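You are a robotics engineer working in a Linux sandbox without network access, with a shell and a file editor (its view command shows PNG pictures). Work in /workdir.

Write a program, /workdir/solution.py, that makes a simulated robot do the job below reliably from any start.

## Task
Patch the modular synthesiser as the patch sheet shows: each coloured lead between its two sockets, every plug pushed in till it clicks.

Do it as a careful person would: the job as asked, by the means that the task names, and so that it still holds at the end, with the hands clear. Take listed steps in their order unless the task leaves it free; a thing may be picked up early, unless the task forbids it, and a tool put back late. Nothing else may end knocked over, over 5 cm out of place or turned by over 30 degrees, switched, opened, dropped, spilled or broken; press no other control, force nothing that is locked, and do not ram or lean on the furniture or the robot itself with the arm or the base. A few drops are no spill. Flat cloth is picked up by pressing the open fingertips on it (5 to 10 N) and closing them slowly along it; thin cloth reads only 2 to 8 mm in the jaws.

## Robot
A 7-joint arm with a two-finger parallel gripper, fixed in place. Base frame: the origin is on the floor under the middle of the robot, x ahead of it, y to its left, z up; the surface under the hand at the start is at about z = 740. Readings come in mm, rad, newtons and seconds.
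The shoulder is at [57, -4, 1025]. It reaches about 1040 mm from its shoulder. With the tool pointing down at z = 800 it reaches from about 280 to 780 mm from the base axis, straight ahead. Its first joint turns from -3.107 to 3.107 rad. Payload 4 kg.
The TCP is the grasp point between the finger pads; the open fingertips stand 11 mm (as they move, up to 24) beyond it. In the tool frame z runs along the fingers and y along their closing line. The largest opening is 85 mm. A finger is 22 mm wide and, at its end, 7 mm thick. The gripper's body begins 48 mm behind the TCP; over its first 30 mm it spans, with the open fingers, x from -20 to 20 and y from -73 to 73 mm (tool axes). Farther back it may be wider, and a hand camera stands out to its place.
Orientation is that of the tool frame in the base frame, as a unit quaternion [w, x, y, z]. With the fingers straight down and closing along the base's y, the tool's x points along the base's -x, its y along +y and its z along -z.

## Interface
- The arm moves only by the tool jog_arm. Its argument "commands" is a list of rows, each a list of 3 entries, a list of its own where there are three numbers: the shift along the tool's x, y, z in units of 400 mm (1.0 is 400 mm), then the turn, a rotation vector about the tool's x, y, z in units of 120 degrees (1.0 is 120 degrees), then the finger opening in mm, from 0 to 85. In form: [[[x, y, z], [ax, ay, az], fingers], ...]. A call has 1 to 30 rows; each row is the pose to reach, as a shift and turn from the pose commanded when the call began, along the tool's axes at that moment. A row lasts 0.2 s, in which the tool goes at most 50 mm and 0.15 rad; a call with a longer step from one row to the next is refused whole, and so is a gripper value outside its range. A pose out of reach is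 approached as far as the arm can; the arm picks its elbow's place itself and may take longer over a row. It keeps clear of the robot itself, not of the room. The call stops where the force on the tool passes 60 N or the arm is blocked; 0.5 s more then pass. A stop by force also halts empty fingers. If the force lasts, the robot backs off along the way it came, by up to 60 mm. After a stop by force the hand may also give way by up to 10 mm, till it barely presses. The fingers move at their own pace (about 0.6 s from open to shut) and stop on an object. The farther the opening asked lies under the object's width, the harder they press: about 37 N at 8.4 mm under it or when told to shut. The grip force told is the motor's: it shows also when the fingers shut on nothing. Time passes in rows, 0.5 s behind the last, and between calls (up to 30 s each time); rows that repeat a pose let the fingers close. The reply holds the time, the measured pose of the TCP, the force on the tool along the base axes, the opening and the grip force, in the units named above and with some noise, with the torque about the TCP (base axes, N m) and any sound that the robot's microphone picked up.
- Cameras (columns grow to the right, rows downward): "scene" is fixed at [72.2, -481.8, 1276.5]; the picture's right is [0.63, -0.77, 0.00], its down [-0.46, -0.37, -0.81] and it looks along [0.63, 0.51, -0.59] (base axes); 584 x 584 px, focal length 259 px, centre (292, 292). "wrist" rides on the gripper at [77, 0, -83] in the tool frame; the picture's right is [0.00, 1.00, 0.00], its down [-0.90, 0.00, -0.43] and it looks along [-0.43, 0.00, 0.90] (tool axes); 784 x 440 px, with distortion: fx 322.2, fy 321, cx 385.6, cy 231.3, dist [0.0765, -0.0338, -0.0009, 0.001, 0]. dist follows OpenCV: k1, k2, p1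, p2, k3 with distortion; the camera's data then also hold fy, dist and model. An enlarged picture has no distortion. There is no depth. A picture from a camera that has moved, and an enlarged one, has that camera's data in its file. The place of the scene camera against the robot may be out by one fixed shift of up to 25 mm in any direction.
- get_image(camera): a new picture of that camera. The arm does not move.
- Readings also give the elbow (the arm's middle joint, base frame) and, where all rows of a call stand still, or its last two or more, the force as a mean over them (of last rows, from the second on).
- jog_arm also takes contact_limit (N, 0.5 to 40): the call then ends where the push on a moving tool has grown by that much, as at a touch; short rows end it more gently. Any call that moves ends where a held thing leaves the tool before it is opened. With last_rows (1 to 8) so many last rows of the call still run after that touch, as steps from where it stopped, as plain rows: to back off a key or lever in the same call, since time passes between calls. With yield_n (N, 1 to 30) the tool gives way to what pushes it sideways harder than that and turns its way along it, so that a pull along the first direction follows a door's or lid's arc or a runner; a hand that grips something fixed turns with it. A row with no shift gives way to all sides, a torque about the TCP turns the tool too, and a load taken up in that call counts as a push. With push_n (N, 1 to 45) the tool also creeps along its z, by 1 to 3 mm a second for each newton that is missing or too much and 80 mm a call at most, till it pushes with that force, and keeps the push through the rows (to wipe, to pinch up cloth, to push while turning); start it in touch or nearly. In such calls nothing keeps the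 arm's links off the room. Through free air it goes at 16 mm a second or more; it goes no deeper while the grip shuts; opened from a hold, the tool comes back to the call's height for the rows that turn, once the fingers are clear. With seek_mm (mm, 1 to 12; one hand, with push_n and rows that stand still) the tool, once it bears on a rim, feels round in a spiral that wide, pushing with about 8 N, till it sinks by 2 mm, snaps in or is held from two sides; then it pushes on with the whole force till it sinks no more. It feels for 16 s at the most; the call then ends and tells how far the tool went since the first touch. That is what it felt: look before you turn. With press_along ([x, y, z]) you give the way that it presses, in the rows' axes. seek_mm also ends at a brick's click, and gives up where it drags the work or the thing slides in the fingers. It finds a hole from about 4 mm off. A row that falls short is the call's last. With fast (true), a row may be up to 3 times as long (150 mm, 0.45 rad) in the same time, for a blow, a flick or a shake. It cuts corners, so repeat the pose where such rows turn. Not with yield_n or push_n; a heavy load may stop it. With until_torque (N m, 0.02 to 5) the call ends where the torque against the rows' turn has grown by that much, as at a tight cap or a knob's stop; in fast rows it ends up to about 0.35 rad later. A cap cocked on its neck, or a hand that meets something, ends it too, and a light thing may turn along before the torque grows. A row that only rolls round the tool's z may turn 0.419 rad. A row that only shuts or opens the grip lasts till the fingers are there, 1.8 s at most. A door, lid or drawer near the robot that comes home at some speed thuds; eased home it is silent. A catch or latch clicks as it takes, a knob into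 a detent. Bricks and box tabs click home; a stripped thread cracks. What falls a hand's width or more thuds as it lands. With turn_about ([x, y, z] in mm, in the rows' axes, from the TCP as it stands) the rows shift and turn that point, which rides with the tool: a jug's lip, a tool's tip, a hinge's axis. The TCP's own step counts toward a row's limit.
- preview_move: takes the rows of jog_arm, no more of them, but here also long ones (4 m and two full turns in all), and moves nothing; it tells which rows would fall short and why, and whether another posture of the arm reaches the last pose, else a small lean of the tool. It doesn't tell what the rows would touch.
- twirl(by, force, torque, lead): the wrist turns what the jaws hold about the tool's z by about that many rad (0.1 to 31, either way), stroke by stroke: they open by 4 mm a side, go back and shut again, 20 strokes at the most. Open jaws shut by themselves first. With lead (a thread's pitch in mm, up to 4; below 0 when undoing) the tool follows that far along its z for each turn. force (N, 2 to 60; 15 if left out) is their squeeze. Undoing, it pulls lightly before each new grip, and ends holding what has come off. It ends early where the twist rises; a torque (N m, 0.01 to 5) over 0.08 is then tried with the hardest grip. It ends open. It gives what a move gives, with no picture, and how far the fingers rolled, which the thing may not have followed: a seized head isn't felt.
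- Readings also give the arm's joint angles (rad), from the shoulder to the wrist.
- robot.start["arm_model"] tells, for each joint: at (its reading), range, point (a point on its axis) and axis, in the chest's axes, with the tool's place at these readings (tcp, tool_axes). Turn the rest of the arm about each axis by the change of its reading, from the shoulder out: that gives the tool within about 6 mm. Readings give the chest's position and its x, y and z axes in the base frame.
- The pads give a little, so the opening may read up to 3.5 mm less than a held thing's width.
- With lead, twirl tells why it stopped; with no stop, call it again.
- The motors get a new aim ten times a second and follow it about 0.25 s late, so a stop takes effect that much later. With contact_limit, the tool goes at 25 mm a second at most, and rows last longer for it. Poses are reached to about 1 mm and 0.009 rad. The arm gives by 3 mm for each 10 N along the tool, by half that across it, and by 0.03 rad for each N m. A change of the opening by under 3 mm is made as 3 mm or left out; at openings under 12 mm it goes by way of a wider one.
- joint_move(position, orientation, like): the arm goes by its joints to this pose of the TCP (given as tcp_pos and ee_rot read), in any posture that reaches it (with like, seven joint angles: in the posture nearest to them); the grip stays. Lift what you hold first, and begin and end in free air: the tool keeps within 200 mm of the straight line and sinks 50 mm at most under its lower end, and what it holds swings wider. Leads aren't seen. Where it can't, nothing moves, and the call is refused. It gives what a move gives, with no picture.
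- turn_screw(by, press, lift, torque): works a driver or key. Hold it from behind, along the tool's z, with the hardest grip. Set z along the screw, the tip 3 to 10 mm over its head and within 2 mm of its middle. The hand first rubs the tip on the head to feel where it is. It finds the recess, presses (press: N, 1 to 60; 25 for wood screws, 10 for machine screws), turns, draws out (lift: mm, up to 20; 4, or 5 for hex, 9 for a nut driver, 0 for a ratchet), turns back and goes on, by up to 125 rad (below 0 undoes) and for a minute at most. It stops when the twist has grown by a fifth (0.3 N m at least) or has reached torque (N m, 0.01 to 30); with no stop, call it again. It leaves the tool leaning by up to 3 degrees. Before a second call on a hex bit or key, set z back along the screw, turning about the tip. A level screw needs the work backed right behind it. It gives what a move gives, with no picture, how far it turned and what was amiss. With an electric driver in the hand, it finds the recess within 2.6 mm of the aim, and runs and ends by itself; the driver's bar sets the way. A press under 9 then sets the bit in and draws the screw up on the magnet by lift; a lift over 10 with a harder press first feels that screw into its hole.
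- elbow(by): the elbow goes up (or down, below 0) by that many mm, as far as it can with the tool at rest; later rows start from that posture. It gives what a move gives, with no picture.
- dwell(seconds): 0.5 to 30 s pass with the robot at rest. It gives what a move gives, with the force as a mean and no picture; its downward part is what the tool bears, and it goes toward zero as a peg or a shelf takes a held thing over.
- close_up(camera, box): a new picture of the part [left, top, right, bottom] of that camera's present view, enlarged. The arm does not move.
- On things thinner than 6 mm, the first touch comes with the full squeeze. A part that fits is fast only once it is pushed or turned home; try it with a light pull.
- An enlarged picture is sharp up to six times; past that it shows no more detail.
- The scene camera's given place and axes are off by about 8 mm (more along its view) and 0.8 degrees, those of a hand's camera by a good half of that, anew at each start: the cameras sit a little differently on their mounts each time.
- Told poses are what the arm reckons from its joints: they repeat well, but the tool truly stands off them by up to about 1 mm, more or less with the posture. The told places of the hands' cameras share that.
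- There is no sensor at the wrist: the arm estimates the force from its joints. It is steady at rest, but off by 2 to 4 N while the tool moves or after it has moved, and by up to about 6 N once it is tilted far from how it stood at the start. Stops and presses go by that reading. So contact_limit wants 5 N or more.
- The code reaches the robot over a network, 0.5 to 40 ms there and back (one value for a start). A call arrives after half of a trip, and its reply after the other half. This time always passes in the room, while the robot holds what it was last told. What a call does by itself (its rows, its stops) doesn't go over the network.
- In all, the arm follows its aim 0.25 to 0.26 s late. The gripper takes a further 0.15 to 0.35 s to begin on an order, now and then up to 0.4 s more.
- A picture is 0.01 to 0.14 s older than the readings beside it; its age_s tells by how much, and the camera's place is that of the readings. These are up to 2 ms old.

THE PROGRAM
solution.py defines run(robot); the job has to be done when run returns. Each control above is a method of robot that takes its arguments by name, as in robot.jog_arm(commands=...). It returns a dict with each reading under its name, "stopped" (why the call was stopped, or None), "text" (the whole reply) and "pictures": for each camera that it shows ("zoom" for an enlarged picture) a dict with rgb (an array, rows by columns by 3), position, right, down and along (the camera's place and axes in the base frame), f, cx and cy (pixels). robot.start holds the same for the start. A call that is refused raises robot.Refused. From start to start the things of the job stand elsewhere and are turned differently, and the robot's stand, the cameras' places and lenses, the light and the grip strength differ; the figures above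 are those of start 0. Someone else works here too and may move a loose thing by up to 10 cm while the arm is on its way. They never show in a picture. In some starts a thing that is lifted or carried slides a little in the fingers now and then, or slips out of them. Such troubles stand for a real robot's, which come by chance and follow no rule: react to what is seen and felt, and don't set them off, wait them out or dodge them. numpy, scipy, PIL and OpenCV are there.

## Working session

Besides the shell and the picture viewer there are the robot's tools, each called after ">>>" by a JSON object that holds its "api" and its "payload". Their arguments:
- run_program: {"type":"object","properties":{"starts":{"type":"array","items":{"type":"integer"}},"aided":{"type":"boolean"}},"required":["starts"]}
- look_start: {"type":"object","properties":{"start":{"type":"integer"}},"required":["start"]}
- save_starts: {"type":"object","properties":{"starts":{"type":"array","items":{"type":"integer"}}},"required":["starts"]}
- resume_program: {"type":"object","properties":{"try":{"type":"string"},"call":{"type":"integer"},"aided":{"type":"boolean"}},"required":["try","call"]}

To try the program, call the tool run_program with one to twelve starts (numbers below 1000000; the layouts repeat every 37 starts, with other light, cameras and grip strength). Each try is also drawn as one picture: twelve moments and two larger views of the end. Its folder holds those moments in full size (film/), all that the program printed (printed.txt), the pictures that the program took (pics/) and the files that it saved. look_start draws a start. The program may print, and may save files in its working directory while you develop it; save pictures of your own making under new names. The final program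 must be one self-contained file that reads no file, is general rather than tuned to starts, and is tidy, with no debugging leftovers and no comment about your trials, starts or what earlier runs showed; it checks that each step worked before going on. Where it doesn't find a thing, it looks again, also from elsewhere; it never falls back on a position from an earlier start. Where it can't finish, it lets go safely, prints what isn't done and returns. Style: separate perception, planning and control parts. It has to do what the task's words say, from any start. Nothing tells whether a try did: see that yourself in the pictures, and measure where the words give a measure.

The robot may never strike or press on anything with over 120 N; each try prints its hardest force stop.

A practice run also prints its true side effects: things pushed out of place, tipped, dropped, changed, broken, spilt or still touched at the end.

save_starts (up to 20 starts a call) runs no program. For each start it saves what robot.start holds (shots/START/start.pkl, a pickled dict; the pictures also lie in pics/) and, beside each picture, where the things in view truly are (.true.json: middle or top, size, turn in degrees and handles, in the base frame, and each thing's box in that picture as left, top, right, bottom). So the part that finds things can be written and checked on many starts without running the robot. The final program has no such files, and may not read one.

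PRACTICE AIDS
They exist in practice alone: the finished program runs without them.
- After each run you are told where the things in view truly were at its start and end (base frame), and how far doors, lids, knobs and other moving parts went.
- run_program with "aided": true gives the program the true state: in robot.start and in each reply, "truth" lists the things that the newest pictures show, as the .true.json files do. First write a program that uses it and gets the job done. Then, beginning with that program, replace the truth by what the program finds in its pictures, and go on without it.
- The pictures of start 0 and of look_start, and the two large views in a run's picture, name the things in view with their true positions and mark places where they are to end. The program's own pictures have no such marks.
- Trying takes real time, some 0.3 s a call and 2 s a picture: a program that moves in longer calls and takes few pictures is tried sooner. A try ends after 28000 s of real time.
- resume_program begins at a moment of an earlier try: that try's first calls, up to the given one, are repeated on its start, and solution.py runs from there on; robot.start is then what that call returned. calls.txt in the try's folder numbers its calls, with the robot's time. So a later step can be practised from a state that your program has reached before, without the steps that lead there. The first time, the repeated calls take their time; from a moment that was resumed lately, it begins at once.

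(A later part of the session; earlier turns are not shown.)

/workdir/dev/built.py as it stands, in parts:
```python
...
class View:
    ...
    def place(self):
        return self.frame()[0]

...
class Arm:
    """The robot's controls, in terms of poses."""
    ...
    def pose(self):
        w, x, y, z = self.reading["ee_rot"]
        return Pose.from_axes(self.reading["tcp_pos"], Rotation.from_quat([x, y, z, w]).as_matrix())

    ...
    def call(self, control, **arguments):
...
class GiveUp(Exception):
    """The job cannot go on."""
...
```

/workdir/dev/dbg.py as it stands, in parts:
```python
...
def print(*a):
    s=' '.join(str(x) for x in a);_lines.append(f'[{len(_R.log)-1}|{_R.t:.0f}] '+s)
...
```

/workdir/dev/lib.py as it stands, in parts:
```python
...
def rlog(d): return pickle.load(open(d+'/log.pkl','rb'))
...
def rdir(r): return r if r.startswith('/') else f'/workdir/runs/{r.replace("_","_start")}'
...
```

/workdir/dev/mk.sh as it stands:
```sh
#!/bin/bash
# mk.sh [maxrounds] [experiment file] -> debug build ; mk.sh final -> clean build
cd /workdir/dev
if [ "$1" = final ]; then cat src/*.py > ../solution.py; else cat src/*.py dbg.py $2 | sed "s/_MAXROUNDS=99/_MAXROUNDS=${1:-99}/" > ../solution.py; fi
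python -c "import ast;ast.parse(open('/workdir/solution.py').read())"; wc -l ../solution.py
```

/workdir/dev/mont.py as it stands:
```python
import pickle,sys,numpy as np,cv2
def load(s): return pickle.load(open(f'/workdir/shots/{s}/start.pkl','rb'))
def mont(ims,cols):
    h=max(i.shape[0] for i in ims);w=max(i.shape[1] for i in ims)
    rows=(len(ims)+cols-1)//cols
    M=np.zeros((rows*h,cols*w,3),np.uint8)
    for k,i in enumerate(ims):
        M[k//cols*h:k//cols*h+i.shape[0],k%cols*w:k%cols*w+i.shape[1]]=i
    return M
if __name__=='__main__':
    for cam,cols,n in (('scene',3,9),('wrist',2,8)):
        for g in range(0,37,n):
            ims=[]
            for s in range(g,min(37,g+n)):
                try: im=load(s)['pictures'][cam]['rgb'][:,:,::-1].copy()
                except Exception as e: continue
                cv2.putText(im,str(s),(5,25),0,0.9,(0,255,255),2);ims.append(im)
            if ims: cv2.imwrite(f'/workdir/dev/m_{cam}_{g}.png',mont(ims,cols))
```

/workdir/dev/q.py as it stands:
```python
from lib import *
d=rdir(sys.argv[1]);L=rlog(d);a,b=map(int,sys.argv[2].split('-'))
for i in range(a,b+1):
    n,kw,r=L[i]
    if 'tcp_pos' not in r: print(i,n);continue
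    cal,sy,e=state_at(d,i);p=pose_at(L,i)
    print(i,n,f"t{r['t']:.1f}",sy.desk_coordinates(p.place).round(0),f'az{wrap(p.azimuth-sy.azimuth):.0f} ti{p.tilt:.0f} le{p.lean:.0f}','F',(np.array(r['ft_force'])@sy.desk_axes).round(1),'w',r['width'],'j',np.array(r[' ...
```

View /workdir/dev/o.png

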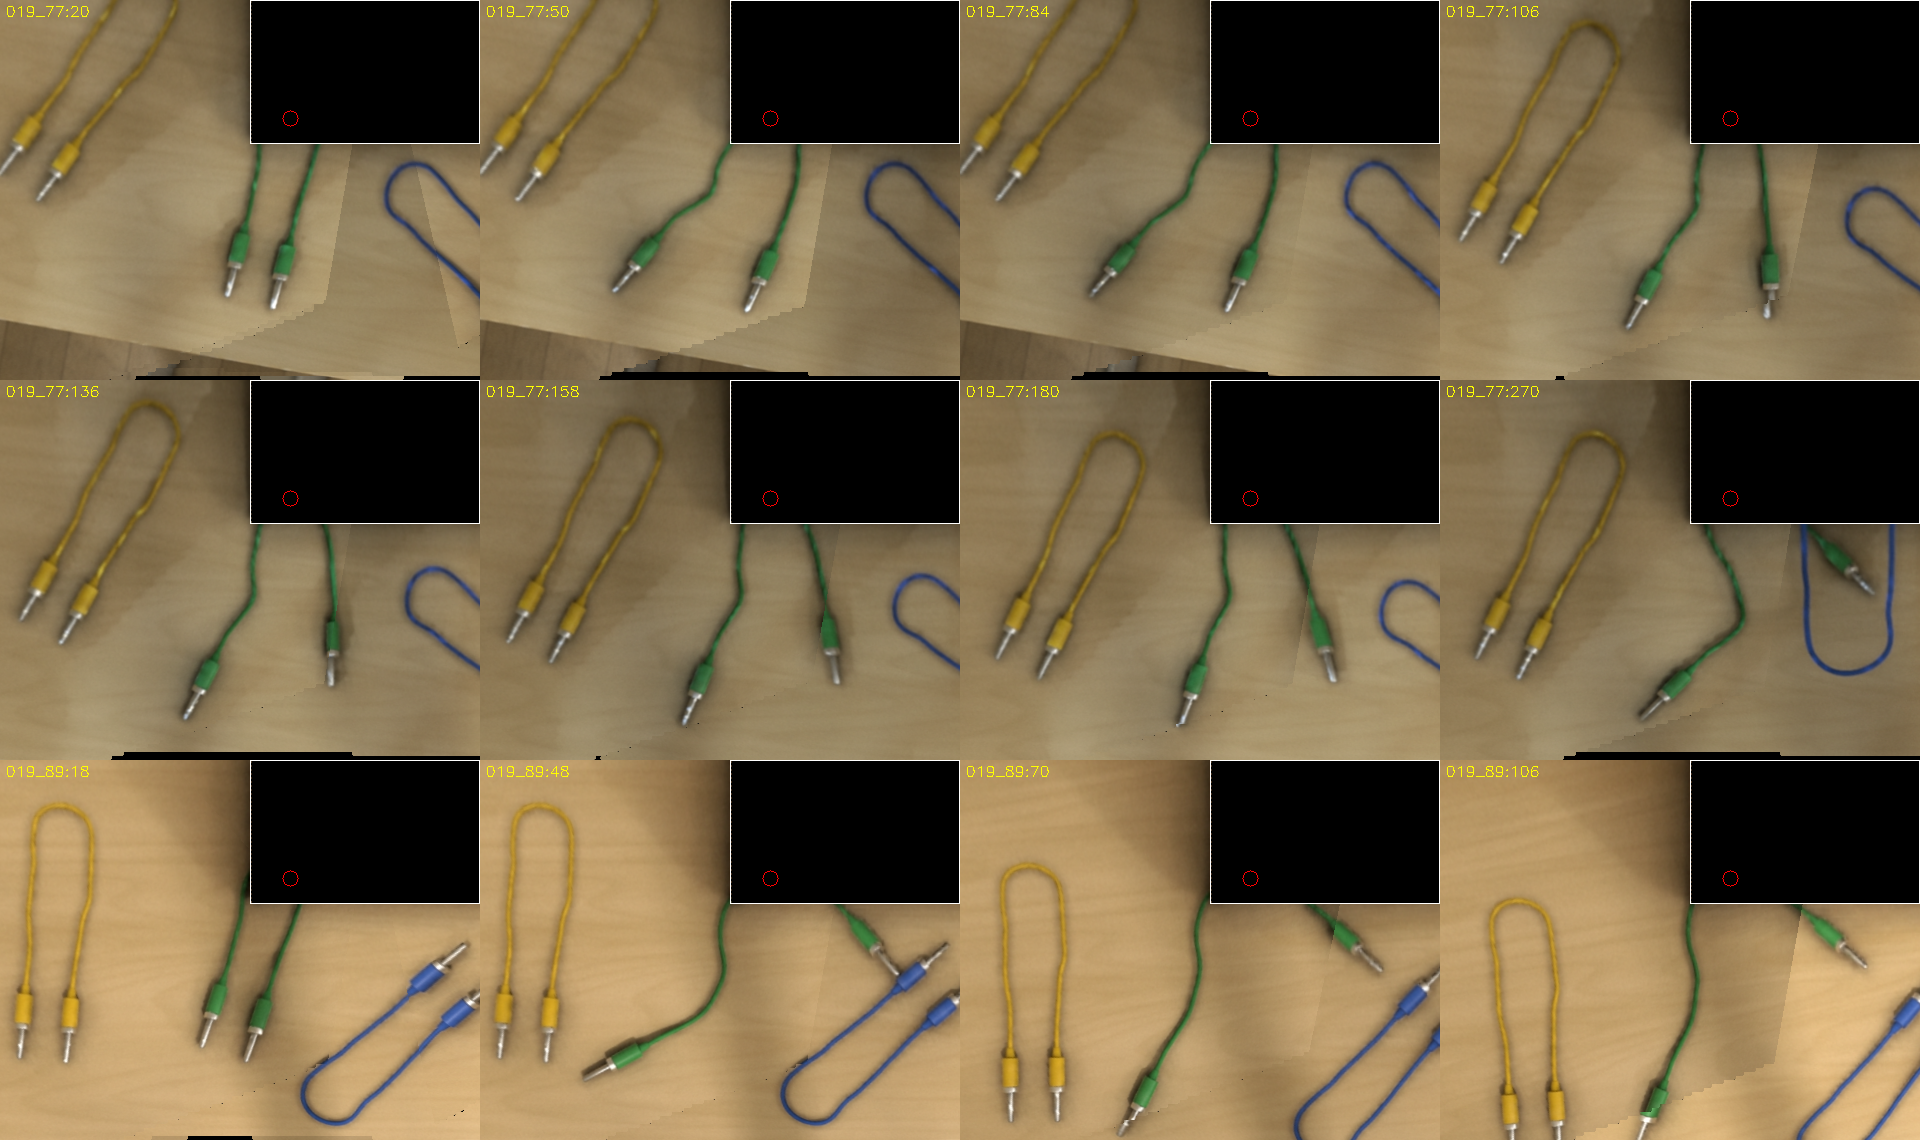

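```bash
cd /workdir/dev; python q.py 019_89 54-61; cat > x_hop.py <<'E'

_jog=Arm.jog
_hp=hop_path
class _HP(list): pass
def hop_path(*a): return _HP(_hp(*a))
def _jog2(s,poses,**o):
    if not isinstance(poses,_HP): return _jog(s,poses,**o)
    for i,p in enumerate(poses):
        _jog(s,[p,p])
        if i in (0,2,4,6,8,10):
            r=s.call('get_image',camera='scene');T=r['truth'];T=T['things'] if isinstance(T,dict) else T
            s.call('get_image',camera='wrist')
            print(i,(s.pose.place-p.place).round(1),s.pose.place.round(),s.reading['ft_force'],s.reading['moment'],s.width,s.reading['finger_force'],[(t['name'][:5],t['centre'],t.get('yaw'),t.get('tilt')) for t in T if t['name'].startswith(('mod','green synthesiser l'))])
    raise GiveUp('x')
Arm.jog=_jog2
E
./mk.sh 9 x_hop.py
```

```text
54 jog_arm t152.0 [-223.  -62.  215.] az0 ti29 le14 F [-0.9 -0.  -0.7] w 23.7 j [ 1.17  0.52 -0.1   1.63  0.18  0.44  2.46] {} 2 
55 jog_arm t153.7 [-223.  -62.  163.] az-0 ti9 le0 F [ 0.4 -0.4 -0.8] w 23.7 j [ 1.22  0.79 -0.08  1.15  0.15  1.07  2.56] {} 6 
56 jog_arm t156.6 [-223.  -62.  149.] az-0 ti9 le0 F [0.6 0.1 0.1] w 24.0 j [ 1.22  0.8  -0.08  1.17  0.16  1.04  2.55] {'contact_limit': 6} 11 stopped in row 11: the force on the tool changed by as much 
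57 jog_arm t158.1 [-223.  -62.  149.] az-0 ti9 le-0 F [ 1.3 -0.1  0. ] w 14.1 j [ 1.22  0.8  -0.08  1.17  0.16  1.04  2.55] {} 2 
58 jog_arm t160.8 [-225. -104.  150.] az-6 ti9 le-0 F [-4.   2.9 -8.7] w 14.1 j [ 1.21  0.91 -0.07  0.94  0.16  1.18  2.49] {} 11 
59 jog_arm t162.3 [-225. -104.  150.] az-6 ti9 le-0 F [0.1 0.9 0. ] w 23.7 j [ 1.21  0.91 -0.08  0.94  0.16  1.18  2.5 ] {} 2 
60 jog_arm t163.2 [-222. -109.  157.] az-6 ti9 le0 F [ 0.6 -0.4  0.7] w 23.7 j [ 1.2   0.91 -0.07  0.93  0.16  1.18  2.49] {} 2 
61 jog_arm t165.4 [-223. -109.  149.] az-7 ti9 le-0 F [1.2 0.9 1.3] w 23.7 j [ 1.2   0.92 -0.08  0.94  0.16  1.16  2.49] {'contact_limit': 6} 11 stopped in row 8: the force on the tool changed by as much a
2542 ../solution.py
```

>>> {"api": "run_program", "payload": {"starts": [89,77], "aided": true}}

```text
start 89: the program ran to its end; ended at 176 s after 83 calls; force stops 0; side effects: none; picture: runs/020_start89/film.png
truly, at the start (base frame, mm): red synthesiser lead middle [664.0, 218.0, 746.0]; red synthesiser plug middle [548.0, 177.0, 747.0], turned -60.0 degrees; red synthesiser plug middle [581.0, 134.0, 747.0], turned -55.0 degrees; yellow synthesiser lead middle [84.0, 689.0, 743.0]; blue synthesiser lead middle [170.0, 346.0, 743.0]; blue synthesiser plug middle [285.0, 312.0, 747.0], turned 84.0 degrees; blue synthesiser plug middle [290.0, 357.0, 747.0], turned 84.0 degrees; green synthesiser lead middle [218.0, 524.0, 743.0]; green synthesiser plug middle [101.0, 494.0, 747.0], turned -65.0 degrees; green synthesiser plug middle [121.0, 453.0, 747.0], turned -65.0 degrees; purple synthesiser lead middle [657.0, 191.0, 744.0]; purple synthesiser plug middle [612.0, 80.0, 747.0], turned -12.0 degrees; purple synthesiser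 plug middle [651.0, 72.0, 747.0], turned -10.0 degrees; modular synthesiser middle [427.0, 433.0, 804.0], turned -47.0 degrees
truly, at the end (base frame, mm): red synthesiser lead middle [664.0, 218.0, 746.0]; red synthesiser plug middle [548.0, 177.0, 748.0], turned -60.0 degrees; red synthesiser plug middle [581.0, 134.0, 747.0], turned -55.0 degrees; yellow synthesiser lead middle [84.0, 689.0, 743.0]; blue synthesiser lead middle [170.0, 346.0, 743.0]; blue synthesiser plug middle [285.0, 312.0, 747.0], turned 84.0 degrees; blue synthesiser plug middle [290.0, 357.0, 747.0], turned 85.0 degrees; green synthesiser plug middle [56.0, 511.0, 748.0], turned -68.0 degrees; green synthesiser plug middle [283.0, 432.0, 748.0], turned -9.0 degrees; purple synthesiser lead middle [657.0, 191.0, 744.0]; purple synthesiser plug middle [612.0, 80.0, 747.0], turned -12.0 degrees; purple synthesiser plug middle [651.0, 72.0, 747.0], turned -10.0 degrees; modular synthesiser middle [443.0, 448.0, 804.0], turned -53.0 degrees; patch sheet middle [660.0, 586.0, 873.0], turned -37.0 degrees
[83|176] Stopped, as x. Not done: red in socket 1, red in socket 5, yellow in socket 2, yellow in socket 8, blue in socket 4, blue in socket 6, green in socket 7, green in socket 10, purple in socket 9, purple in socket 11. | setbacks 1 | real 148

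start 77: the program ran to its end; ended at 255 s after 120 calls; force stops 0; side effects: none; picture: runs/020_start77/film.png
truly, at the start (base frame, mm): red synthesiser lead middle [680.0, 204.0, 743.0]; red synthesiser plug middle [560.0, 191.0, 747.0], turned -73.0 degrees; red synthesiser plug middle [574.0, 148.0, 747.0], turned -73.0 degrees; yellow synthesiser lead middle [240.0, 710.0, 743.0]; yellow synthesiser plug middle [108.0, 685.0, 747.0], turned -69.0 degrees; yellow synthesiser plug middle [124.0, 642.0, 747.0], turned -69.0 degrees; blue synthesiser lead middle [410.0, 376.0, 743.0]; blue synthesiser plug middle [407.0, 255.0, 747.0], turned 10.0 degrees; blue synthesiser plug middle [452.0, 263.0, 747.0], turned 10.0 degrees; green synthesiser lead middle [322.0, 526.0, 743.0]; green synthesiser plug middle [217.0, 467.0, 747.0], turned -50.0 degrees; green synthesiser plug middle [246.0, 432.0, 747.0], turned -50.0 degrees; purple synthesiser lead middle [844.0, 129.0, 743.0]; purple synthesiser plug middle [723.0, 122.0, 747.0], turned -76.0 degrees; purple synthesiser plug middle [734.0, 78.0, 747.0], turned -76.0 degrees
truly, at the end (base frame, mm): red synthesiser lead middle [680.0, 204.0, 743.0]; red synthesiser plug middle [560.0, 191.0, 747.0], turned -73.0 degrees; red synthesiser plug middle [574.0, 148.0, 747.0], turned -73.0 degrees; yellow synthesiser lead middle [240.0, 710.0, 743.0]; yellow synthesiser plug middle [108.0, 685.0, 747.0], turned -69.0 degrees; yellow synthesiser plug middle [124.0, 642.0, 747.0], turned -69.0 degrees; blue synthesiser lead middle [410.0, 376.0, 743.0]; blue synthesiser plug middle [407.0, 255.0, 747.0], turned 10.0 degrees; blue synthesiser plug middle [452.0, 263.0, 747.0],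 turned 10.0 degrees; green synthesiser plug middle [176.0, 514.0, 748.0], turned -66.0 degrees; purple synthesiser lead middle [844.0, 129.0, 743.0]; purple synthesiser plug middle [723.0, 122.0, 747.0], turned -76.0 degrees; purple synthesiser plug middle [734.0, 78.0, 747.0], turned -76.0 degrees; modular synthesiser middle [544.0, 513.0, 804.0], turned -41.0 degrees; patch sheet middle [779.0, 680.0, 873.0], turned -62.0 degrees
[120|255] Stopped, as x. Not done: red in socket 1, red in socket 5, yellow in socket 2, yellow in socket 8, blue in socket 4, blue in socket 6, green in socket 7, green in socket 10, purple in socket 9, purple in socket 11. | setbacks 2 | real 209
```

```bash
cd /workdir/dev; tail -9 ../runs/020_start89/trace.txt | cut -c1-260; tail -9 ../runs/020_start77/trace.txt | cut -c1-260
```

```text
[65|163]    ~ jog_arm stopped in row 2: the arm was blocked; the commanded pose is now the measured one
[68|164] 4 [ -5.9  -1.7 -21.4] [285. 604. 898.] [-6.8, 5.3, -17.8] [0.1, 0.15, 0.3] 14.1 43.5 [('green', [205.0, 536.0, 745.0], None, None), ('modul', [431.0, 437.0, 807.0], -48.0, 1)]
[69|165]    ~ jog_arm stopped in row 2: the arm was blocked; the commanded pose is now the measured one
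[70|167]    ~ jog_arm stopped in row 2: the arm was blocked; the commanded pose is now the measured one
[72|167] 6 [ -7.1  -4.1 -26.8] [304. 621. 892.] [-1.6, 0.4, -13.4] [0.04, 0.02, 0.09] 14.1 43.9 [('green', [222.0, 549.0, 743.0], None, None), ('modul', [440.0, 444.0, 804.0], -52.0, 0)]
[74|169]    ~ jog_arm stopped in row 2: the arm was blocked; the commanded pose is now the measured one
[76|169] 8 [ -1.9  -1.8 -11.6] [308. 625. 892.] [-1.7, -1.6, -14.5] [0.37, 0.02, 0.07] 14.1 43.8 [('green', [224.0, 550.0, 743.0], None, None), ('modul', [442.0, 447.0, 804.0], -52.0, 0)]
[80|171] 10 [ 0.7 -0.4  1.6] [310. 627. 892.] [-1.5, -4.7, -14.7] [-0.03, -0.04, -0.01] 14.1 44.1 [('green', [224.0, 551.0, 743.0], None, None), ('modul', [443.0, 448.0, 804.0], -53.0, 0)]
[83|176] Stopped, as x. Not done: red in socket 1, red in socket 5, yellow in socket 2, yellow in socket 8, blue in socket 4, blue in socket 6, green in socket 7, green in socket 10, purple in socket 9, purple in socket 11.
[100|239] 2 [ -4.2  -1.2 -28.5] [348. 616. 891.] [-3.8, 3.4, -18.8] [0.18, -0.17, 0.08] 14.1 35.4 [('green', [291.0, 522.0, 744.0], None, None), ('modul', [533.0, 492.0, 804.0], -34.0, 0)]
[101|241]    ~ jog_arm stopped in row 2: the arm was blocked; the commanded pose is now the measured one
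[104|242] 4 [ -7.4  -1.1 -28.1] [356. 631. 891.] [-7.9, -0.3, -16.8] [0.24, -0.11, 0.2] 14.1 36.6 [('green', [297.0, 532.0, 744.0], None, None), ('modul', [536.0, 499.0, 804.0], -37.0, 0)]
[105|243]    ~ jog_arm stopped in row 2: the arm was blocked; the commanded pose is now the measured one
[108|244] 6 [ -8.2  -1.3 -27.2] [371. 654. 891.] [-9.1, -0.8, -11.9] [0.1, -0.11, 0.12] 14.1 35.4 [('green', [312.0, 549.0, 744.0], None, None), ('modul', [542.0, 510.0, 804.0], -40.0, 0)]
[109|246]    ~ jog_arm stopped in row 2: the arm was blocked; the commanded pose is now the measured one
[112|246] 8 [ -5.   -0.5 -11.9] [373. 656. 891.] [-6.9, -1.9, -11.8] [-0.04, -0.27, 0.29] 14.1 35.7 [('green', [314.0, 551.0, 744.0], None, None), ('modul', [543.0, 511.0, 804.0], -41.0, 0)]
[116|248] 10 [-2.2  2.5  1.2] [375. 659. 892.] [-11.0, 2.6, -12.7] [0.08, -0.1, 0.05] 14.1 36.5 [('green', [316.0, 553.0, 744.0], None, None), ('modul', [544.0, 513.0, 804.0], -41.0, 0)]
[120|255] Stopped, as x. Not done: red in socket 1, red in socket 5, yellow in socket 2, yellow in socket 8, blue in socket 4, blue in socket 6, green in socket 7, green in socket 10, purple in socket 9, purple in socket 11.
```

```bash
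cd /workdir/dev; python q.py 020_89 57-70 | grep jog| cut -c1-150; python q.py 020_77 93-102 | grep jog | cut -c1-150; python - <<'E'
from lib import *
L=rlog(rdir('020_89'));print(L[62][2]['text'][:700])
for r in ('019_92','015_13','018_51','015_1','015_14'):
    L=rlog(rdir(r))
    for i,x in enumerate(L):
        if x[0]=='jog_arm' and len(x[1]['commands'])==11 and not x[1].get('contact_limit') and L[i-1][2].get('width',0)<15 and L[i-1][2]['tcp_pos'][2]>880: print(r,i,L[i-1][2]['tcp_pos'],x[2]['tcp_pos'],x[2]['ft_force'],x[2]['finger_force'],x[2]['stopped'])
E
```

```text
57 jog_arm t158.1 [-223.  -62.  149.] az-0 ti9 le-0 F [ 1.6 -1.   0.9] w 14.1 j [ 1.21  0.8  -0.1   1.17  0.17  1.04  2.54] {} 2 
58 jog_arm t159.0 [-222.  -60.  149.] az0 ti9 le-0 F [ -0.6  -3.4 -17.8] w 14.1 j [ 1.21  0.8  -0.1   1.17  0.18  1.05  2.55] {} 2 
61 jog_arm t160.5 [-223.  -59.  149.] az0 ti8 le-1 F [-1.9 -0.7 -8.6] w 14.1 j [ 1.21  0.82 -0.12  1.14  0.18  1.09  2.55] {} 2 stopped in row 2: the 
62 jog_arm t161.4 [-221.  -57.  154.] az1 ti7 le-0 F [ -6.7  -0.9 -19. ] w 14.1 j [ 1.2   0.8  -0.13  1.15  0.18  1.09  2.55] {} 2 
65 jog_arm t162.8 [-220.  -62.  159.] az-0 ti7 le-1 F [ -4.   -0.7 -19.5] w 14.1 j [ 1.19  0.82 -0.14  1.11  0.2   1.13  2.54] {} 2 stopped in row 2: 
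66 jog_arm t163.7 [-222.  -75.  156.] az-2 ti7 le-1 F [ -8.5   1.3 -17.8] w 14.1 j [ 1.19  0.85 -0.13  1.04  0.19  1.16  2.52] {} 2 
69 jog_arm t165.2 [-220.  -92.  150.] az-5 ti7 le-1 F [ -2.4   0.5 -15.9] w 14.1 j [ 1.18  0.9  -0.13  0.96  0.2   1.19  2.5 ] {} 2 stopped in row 2: 
70 jog_arm t166.6 [-221. -100.  150.] az-6 ti6 le-1 F [ -1.4   0.9 -13.4] w 14.1 j [ 1.18  0.93 -0.14  0.9   0.2   1.24  2.49] {} 2 stopped in row 2: 
93 jog_arm t235.9 [-223.  -60.  151.] az-0 ti16 le-0 F [ 0.4 -0.1  1.7] w 14.1 j [ 1.43  0.87  0.59  1.16  2.64 -0.96  0.11] {} 2 
94 jog_arm t236.8 [-223.  -59.  151.] az-0 ti15 le-0 F [  0.9   0.9 -17. ] w 14.1 j [ 1.43  0.88  0.59  1.14  2.64 -0.98  0.11] {} 2 
97 jog_arm t238.3 [-223.  -56.  151.] az0 ti14 le-1 F [-0.9  4.8 -7. ] w 14.1 j [ 1.43  0.88  0.6   1.13  2.65 -1.01  0.1 ] {} 2 stopped in row 2: the
98 jog_arm t239.2 [-223.  -56.  151.] az0 ti14 le-1 F [ -5.1  -0.6 -18.8] w 14.1 j [ 1.44  0.88  0.61  1.13  2.64 -1.01  0.1 ] {} 2 
101 jog_arm t240.7 [-223.  -58.  151.] az-0 ti14 le-1 F [-0.2  6.9 -5.8] w 14.1 j [ 1.43  0.9   0.61  1.09  2.64 -1.04  0.09] {} 2 stopped in row 2: t
102 jog_arm t241.6 [-224.  -73.  151.] az-2 ti14 le-1 F [ -6.3   4.8 -16.8] w 14.1 j [ 1.42  0.94  0.63  1.01  2.63 -1.09  0.04] {} 2 
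t: 161.4
tcp_pos: [271.8, 591.5, 895.0]
ee_rot: [0.061, -0.374, 0.925, 0.021]
ft_force: [-4.0, 5.5, -19.0]
moment: [0.11, 0.27, 0.23]
width: 14.1
finger_force: 43.9
joint angles: [1.196, 0.805, -0.129, 1.148, 0.183, 1.087, 2.553]
elbow: [176.0, 279.0, 1316.8]
joints allow a turn about the tool's z of: [6.283, -0.698]
chest position: [0.1, 0.5, 1024.7]
chest axes: [[1.0, 0.0, -0.0001], [0.0, 1.0, -0.0005], [0.0001, 0.0005, 1.0]]
stops so far: 1
019_92 50 [493.1, -276.3, 888.2] [535.6, -277.4, 919.1] [-1.1, 1.1, -1.1] 20.5 stopped in row 7: the held thing left the tool; the commanded pose is now the measured one
019_92 68 [512.9, -279.2, 890.5] [535.6, -278.6, 894.5] [-0.4, 2.2, -2.0] 18.7 stopped in row 11: the held thing left the tool; the commanded pose is now the measured one
019_92 86 [534.2, -283.7, 890.2] [553.0, -286.5, 890.2] [-3.7, -4.5, -9.8] 24.9 None
019_92 381 [423.2, -419.5, 1193.3] [463.2, -402.3, 1252.6] [0.3, 1.8, -2.8] 24.6 None
015_13 49 [567.0, 164.8, 888.5] [606.5, 158.6, 889.7] [-1.5, 1.6, -12.9] 30.7 None
018_51 50 [495.6, 334.8, 888.9] [528.1, 370.6, 894.3] [-0.6, -0.1, -0.3] 26.6 stopped in row 11: the held thing left the tool; the commanded pose is now the measured one
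018_51 195 [418.1, 350.5, 1192.7] [452.3, 309.6, 1253.2] [-1.4, -1.0, -2.1] 32.3 None
015_1 169 [549.7, 336.2, 888.1] [578.3, 357.7, 889.1] [-6.3, -6.2, -12.0] 35.2 None
015_14 52 [495.0, 334.1, 888.1] [519.6, 362.6, 892.6] [-2.2, -3.2, -3.2] 34.5 None
```

```bash
cd /workdir/dev; ls; wc -l src/*.py; cat mk.sh; ls /workdir; nproc
```

```text
a.txt
b.txt
base.py
built.py
cal0.npy
cal0.pkl
dbg.py
ed.py
ev.py
ex1.py
ex2.py
ex3.py
ex4.py
exlib.py
exp.py
exp_feet.py
exp_lift.py
geo.py
kin.py
lay.py
lib.py
logwrap.py
m_scene_0.png
m_scene_18.png
m_scene_27.png
m_scene_36.png
m_scene_9.png
m_wrist_0.png
m_wrist_16.png
m_wrist_24.png
m_wrist_32.png
m_wrist_8.png
mk.sh
mont.py
o.png
o2.png
off.py
offplan.py
p1.png
p3.png
p32.png
p36.png
p4.png
q.py
sh.py
show.py
src
src_v1
src_v2
synths.pkl
t.py
t2.py
top.py
tr.sh
why.py
x_bend.py
x_flip.py
x_hop.py
   220 src/00_head.py
   133 src/10_view.py
   141 src/20_panel.py
    56 src/30_sheet.py
    72 src/34_desk.py
   196 src/35_plugs.py
    89 src/40_scene.py
   253 src/50_kin.py
   229 src/55_paths.py
   318 src/60_choice.py
   140 src/70_arm.py
   610 src/80_job.py
  2457 total
#!/bin/bash
# mk.sh [maxrounds] [experiment file] -> debug build ; mk.sh final -> clean build
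cd /workdir/dev
if [ "$1" = final ]; then cat src/*.py > ../solution.py; else cat src/*.py dbg.py $2 | sed "s/_MAXROUNDS=99/_MAXROUNDS=${1:-99}/" > ../solution.py; fi
python -c "import ast;ast.parse(open('/workdir/solution.py').read())"; wc -l ../solution.py
dev
pics
runs
shots
solution.py
start0
2
```

```bash
cd /workdir/dev; cat src/00_head.py src/70_arm.py
```

```text
"""Patch a modular synthesiser as its patch sheet shows.

The hand camera is calibrated on the front panel, the sheet is read, and the
leads are fitted one by one.  A lead is lifted by one plug, its free plug is
laid down on a clear part of the desk, and both plugs are then pushed home.

The file has four parts: geometry, perception, planning and control.
Lengths are in mm, forces in N, and angles in degrees unless named otherwise.
"""
import collections
import contextlib
import functools
import itertools
import math
from dataclasses import dataclass, replace

import cv2
import numpy as np
from scipy.optimize import least_squares
from scipy.spatial.transform import Rotation

# =============================================================================
# Geometry: the shapes of the things, and frames
# =============================================================================

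UP = np.array([0.0, 0.0, 1.0])
NOMINAL_DESK_Z = 740.0

# The front panel, in panel axes: along the socket row, up the slope, outward.
SOCKET_COUNT = 12
SOCKET_PITCH = 36.0
SOCKET_HEIGHT = 57.0
PANEL_SLOPE = 55.0
MODULE_EDGES = (-216.0, -144.0, -72.0, 36.0, 108.0, 216.0)
MODULES = tuple(zip(MODULE_EDGES, MODULE_EDGES[1:]))
RINGS = np.array([[(i - 5.5) * SOCKET_PITCH, 0.0, 0.0] for i in range(SOCKET_COUNT)])
LAMPS = np.array([[(a + b) / 2, 49.8, 1.5] for a, b in MODULES])
SCREWS = np.array([[x, y, 0.6] for a, b in MODULES for x in (a + 5, b - 5) for y in (-28.1, 79.1)])

# The case, measured from the middle of the socket row.
CASE_HALF_WIDTH = 230.0
CASE_FRONT = 23.0
CASE_BACK = 146.0
CASE_HEIGHT = 128.0
CHEEK_WIDTH = 14.0
FOOT_ASIDE, FOOT_FRONT = 190.0, -2.0

# A plug, measured along its axis backward from the shoulder behind the pin.
PIN_LENGTH = 30.0
BODY_FRONT, BODY_BACK, BOOT_END = 6.2, 33.9, 44.0
BODY_RADIUS = 7.1
PLUG_WIDTH = 15.0
AXIS_HEIGHT = 7.3
GRIP_POINT = 21.0
CORD_LENGTH = {"red": 350.0, "yellow": 410.0, "blue": 350.0, "green": 350.0, "purple": 350.0}

# The hand, in tool axes.
CAMERA_PLACE = np.array([77.0, 0.0, -83.0])
CAMERA_LEAN = 25.6
FINGER_TIP = 23.5
FINGER_HALF_WIDTH = 11.0
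FINGER_THICKNESS = 13.5


def unit(vector):
    return np.asarray(vector, float) / np.linalg.norm(vector)


def heading(azimuth):
    """The level unit vector with that azimuth."""
    angle = math.radians(azimuth)
    return np.array([math.cos(angle), math.sin(angle), 0.0])


def direction(azimuth, pitch):
    """The unit vector with that azimuth that rises by pitch."""
    angle = math.radians(pitch)
    return heading(azimuth) * math.cos(angle) + UP * math.sin(angle)


def azimuth_of(vector):
    return math.degrees(math.atan2(vector[1], vector[0]))


def wrap(angle):
    return (angle + 180.0) % 360.0 - 180.0


def turn_matrix(rotation_vector):
    return cv2.Rodrigues(np.asarray(rotation_vector, float))[0]


def turn_vector(matrix):
    return Rotation.from_matrix(matrix).as_rotvec()


@dataclass(frozen=True)
class Pose:
    """A pose of the tool.

    The hand camera looks toward the azimuth, the fingers tilt from straight
    down toward it, and lean to its left.
    """
    place: np.ndarray
    azimuth: float
    tilt: float = 0.0
    lean: float = 0.0

    @property
    def axes(self):
        left = heading(self.azimuth + 90)
        fingers = direction(self.azimuth, self.tilt - 90)
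        upright = np.column_stack([np.cross(left, fingers), left, fingers])
        return turn_matrix(heading(self.azimuth) * math.radians(self.lean)) @ upright

    @staticmethod
    def from_axes(place, axes):
        back = np.cross(axes[:, 1], UP)
        lean = math.degrees(math.asin(axes[2, 1]))
        tilt = math.degrees(math.asin(np.clip(axes[:, 2] @ unit(back), -1, 1)))
        return Pose(np.asarray(place, float), azimuth_of(back), tilt, lean)

    def shifted(self, shift):
        return replace(self, place=self.place + shift)

    def at_height(self, z):
        return self.shifted(UP * (z - self.place[2]))

    def turned_near(self, azimuth):
        """The same pose, its azimuth written as near as can be to the given one."""
        return replace(self, azimuth=azimuth + wrap(self.azimuth - azimuth))

    def blend(self, other, share):
        mix = lambda a, b: a + (b - a) * share
        return Pose(mix(self.place, other.place), mix(self.azimuth, other.azimuth),
                    mix(self.tilt, other.tilt), mix(self.lean, other.lean))

    def to_base(self, points):
        return self.place + np.asarray(points) @ self.axes.T

    def to_tool(self, points):
        return (np.asarray(points) - self.place) @ self.axes


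@dataclass(frozen=True)
class Synth:
    """Where the synthesiser stands: the middle of its socket row, and the
    azimuth in which one looks at its panel."""
    origin: np.ndarray
    azimuth: float

    @property
    def desk_z(self):
        return self.origin[2] - SOCKET_HEIGHT

    @property
    def panel_axes(self):
        along, slope = heading(self.azimuth - 90), direction(self.azimuth, PANEL_SLOPE)
        return np.column_stack([along, slope, np.cross(along, slope)])

    @property
    def inward(self):
        return -self.panel_axes[:, 2]

    @property
    def desk_axes(self):
        return np.column_stack([heading(self.azimuth - 90), -heading(self.azimuth), UP])

    def on_panel(self, points):
        return self.origin + np.asarray(points) @ self.panel_axes.T

    def socket(self, number):
        return self.on_panel(RINGS[number - 1])

    def plug_at(self, number, colour, gap=0.0):
        """A plug in line with that socket, its shoulder so far from home."""
        return Plug(colour, self.socket(number) - self.inward * (GRIP_POINT + gap), self.inward)

    def on_desk(self, points):
        """Base coordinates of (to the right, in front of the sockets, over the desk)."""
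        return self.origin - UP * SOCKET_HEIGHT + np.asarray(points) @ self.desk_axes.T

    def desk_coordinates(self, points):
        return (np.asarray(points) - self.origin + UP * SOCKET_HEIGHT) @ self.desk_axes

    def case_distance(self, points):
        """How far the points are outside the case (a lower bound near its edges)."""
        right, front, height = np.moveaxis(self.desk_coordinates(points), -1, 0)
        cheek = np.where(np.abs(right) > MODULE_EDGES[-1] - 3, 4.0, 0.0)
        panel = (np.asarray(points) - self.origin) @ self.panel_axes[:, 2] - cheek
        return np.maximum.reduce([np.abs(right) - CASE_HALF_WIDTH, front - CASE_FRONT,
                                  -front - CASE_BACK, height - CASE_HEIGHT, panel])


@dataclass(frozen=True)
class Plug:
    """A plug: the place of its grip point, and the way that its pin points."""
    colour: str
    place: np.ndarray
    axis: np.ndarray

    @property
    def azimuth(self):
        return azimuth_of(self.axis)

    @property
    def pitch(self):
        return math.degrees(math.asin(np.clip(self.axis[2], -1, 1)))

    def point(self, behind_shoulder):
        """Points on the axis, so far behind the shoulder."""
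        return self.place + np.multiply.outer(GRIP_POINT - np.asarray(behind_shoulder), self.axis)

    def in_tool(self, pose):
        return Plug(self.colour, pose.to_tool(self.place), self.axis @ pose.axes)

    def in_base(self, pose):
        return Plug(self.colour, pose.to_base(self.place), pose.axes @ self.axis)




# =============================================================================
# Control: the arm
# =============================================================================

MOST_ROWS = 30
WIDE_OPEN = 85.0


class Setback(Exception):
    """A step did not work, and the job is taken up again from a new look."""


class Contact(Setback):
    """A move was stopped on its way."""


class Shortfall(Setback):
    """The arm did not reach a pose."""


class Arm:
    """The robot's controls, in terms of poses."""

    def __init__(self, robot):
        self.robot = robot
        self.reading = robot.start
        self.opening = min(robot.start["width"], WIDE_OPEN)
        self.clicks = 0
        self.calibration = Calibration()
        self.kinematics = Kinematics(robot.start)

    @property
    def pose(self):
        w, x, y, z = self.reading["ee_rot"]
        return Pose.from_axes(self.reading["tcp_pos"], Rotation.from_quat([x, y, z, w]).as_matrix())

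    @property
    def joints(self):
        return np.array(self.reading["joint angles"])

    @property
    def width(self):
        return self.reading["width"]

    @property
    def holds_something(self):
        return self.opening == 0 and self.width > 2

    @property
    def holds_plug(self):
        return self.opening == 0 and PLUG_WIDTH - 3.0 < self.width < PLUG_WIDTH + 2.5

    def call(self, control, **arguments):
        try:
            reply = getattr(self.robot, control)(**arguments)
        except self.robot.Refused as refusal:
            raise Setback(f"{control} was refused: {refusal}") from refusal
        self.clicks += any(line.startswith("heard") and ("snap" in line or "click" in line)
                           for line in reply["text"].splitlines())
        return reply

    def jog(self, poses, **options):
        """One call through the poses; returns why it stopped, or None."""
        here = self.pose
        rows = [[(here.to_tool(pose.place) / 400).tolist(),
                 (turn_vector(here.axes.T @ pose.axes) / math.radians(120)).tolist(), self.opening]
                for pose in poses]
        self.reading = self.call("jog_arm", commands=rows, **options)
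        return self.reading["stopped"]

    def follow(self, corners, stride=35.0, smoothing=2, **options):
        """Go through the corners, and raise a Setback where the last is not reached."""
        start = self.pose.turned_near(corners[0].azimuth)
        poses = resampled([start, *fine_path(self.kinematics, start, corners, stride)], stride)
        for part in np.array_split(np.arange(len(poses)), math.ceil(len(poses) / (MOST_ROWS - smoothing))):
            rows = smoothed(self.pose.turned_near(poses[part[0]].azimuth), [poses[i] for i in part], smoothing)
            self._arrive(rows, **options)

    def _arrive(self, rows, **options):
        """Run the rows, and make up for a small miss, such as a load that has gone leaves behind."""
        for _ in range(3):
            stopped = self.jog(rows + rows[-1:], **options)
            if stopped:
                raise Contact(stopped.split(";")[0])
            here = self.pose.turned_near(rows[-1].azimuth)
            miss = row_count(here, rows[-1], 16)
            if miss < 0.3:
                return
            if miss > 2 or np.linalg.norm(self.reading["ft_force"]) > 14:
                break
            rows = resampled([here, rows[-1]], 16)
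        raise Shortfall("the arm fell short of a pose")

    def creep(self, corners, limit):
        """Go slowly through the corners, stopping at a push of that size."""
        self.follow(corners, stride=25.0, smoothing=1, contact_limit=limit)

    def nudge_to(self, pose, stride, **options):
        """Go straight to a pose nearby; returns why the call stopped, or None."""
        return self.jog(resampled([self.pose.turned_near(pose.azimuth), pose], stride) + [pose], **options)

    def lower_to(self, pose, limit):
        """Go slowly down to the pose, or till something is touched; returns how far over it the tool ends."""
        near = [pose.shifted(UP * 8)] if self.pose.place[2] > pose.place[2] + 12 else []
        rows = resampled([self.pose.turned_near(pose.azimuth), *near], 25.0) if near else []
        rows += resampled([(rows or [self.pose.turned_near(pose.azimuth)])[-1], pose], 2.5)
        self.jog(rows + rows[-1:], contact_limit=limit)
        return self.pose.place[2] - pose.place[2]

    def swing_to(self, joints, pose=None):
        """Go by the joints to that posture, or to the pose in the posture nearest to it."""
        place, axes = (pose.place, pose.axes) if pose else self.kinematics.forward(joints)[:2]
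        x, y, z, w = Rotation.from_matrix(axes).as_quat()
        self.reading = self.call("joint_move", position=place.tolist(), orientation=[w, x, y, z], like=joints.tolist())
        if self.reading["stopped"]:
            raise Contact(self.reading["stopped"])

    def set_opening(self, opening):
        if opening != self.opening:
            self.opening = opening
            self.jog([self.pose] * 2)

    def press(self, way, force, **options):
        """Push the tool that way with that force."""
        self.jog([self.pose] * 10, push_n=force, press_along=(way @ self.pose.axes).tolist(), **options)

    def view(self):
        return View(self.call("get_image", camera="wrist")["pictures"]["wrist"], self.calibration)

    def close_view(self, point, zoom):
        """An enlarged picture about that point."""
        start = View(self.robot.start["pictures"]["wrist"], self.calibration)
        at_start = Pose.from_axes(self.kinematics.tool_place, self.kinematics.tool_axes)
        pixel = start.project(at_start.to_base(self.pose.to_tool(point)))
        half = start.size / (2 * zoom)
        middle = np.clip(pixel, half, start.size - half)
        box = [int(round(value)) for value in (*(middle - half), *(middle + half))]
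        return View(self.call("close_up", camera="wrist", box=box)["pictures"]["zoom"], self.calibration)
```

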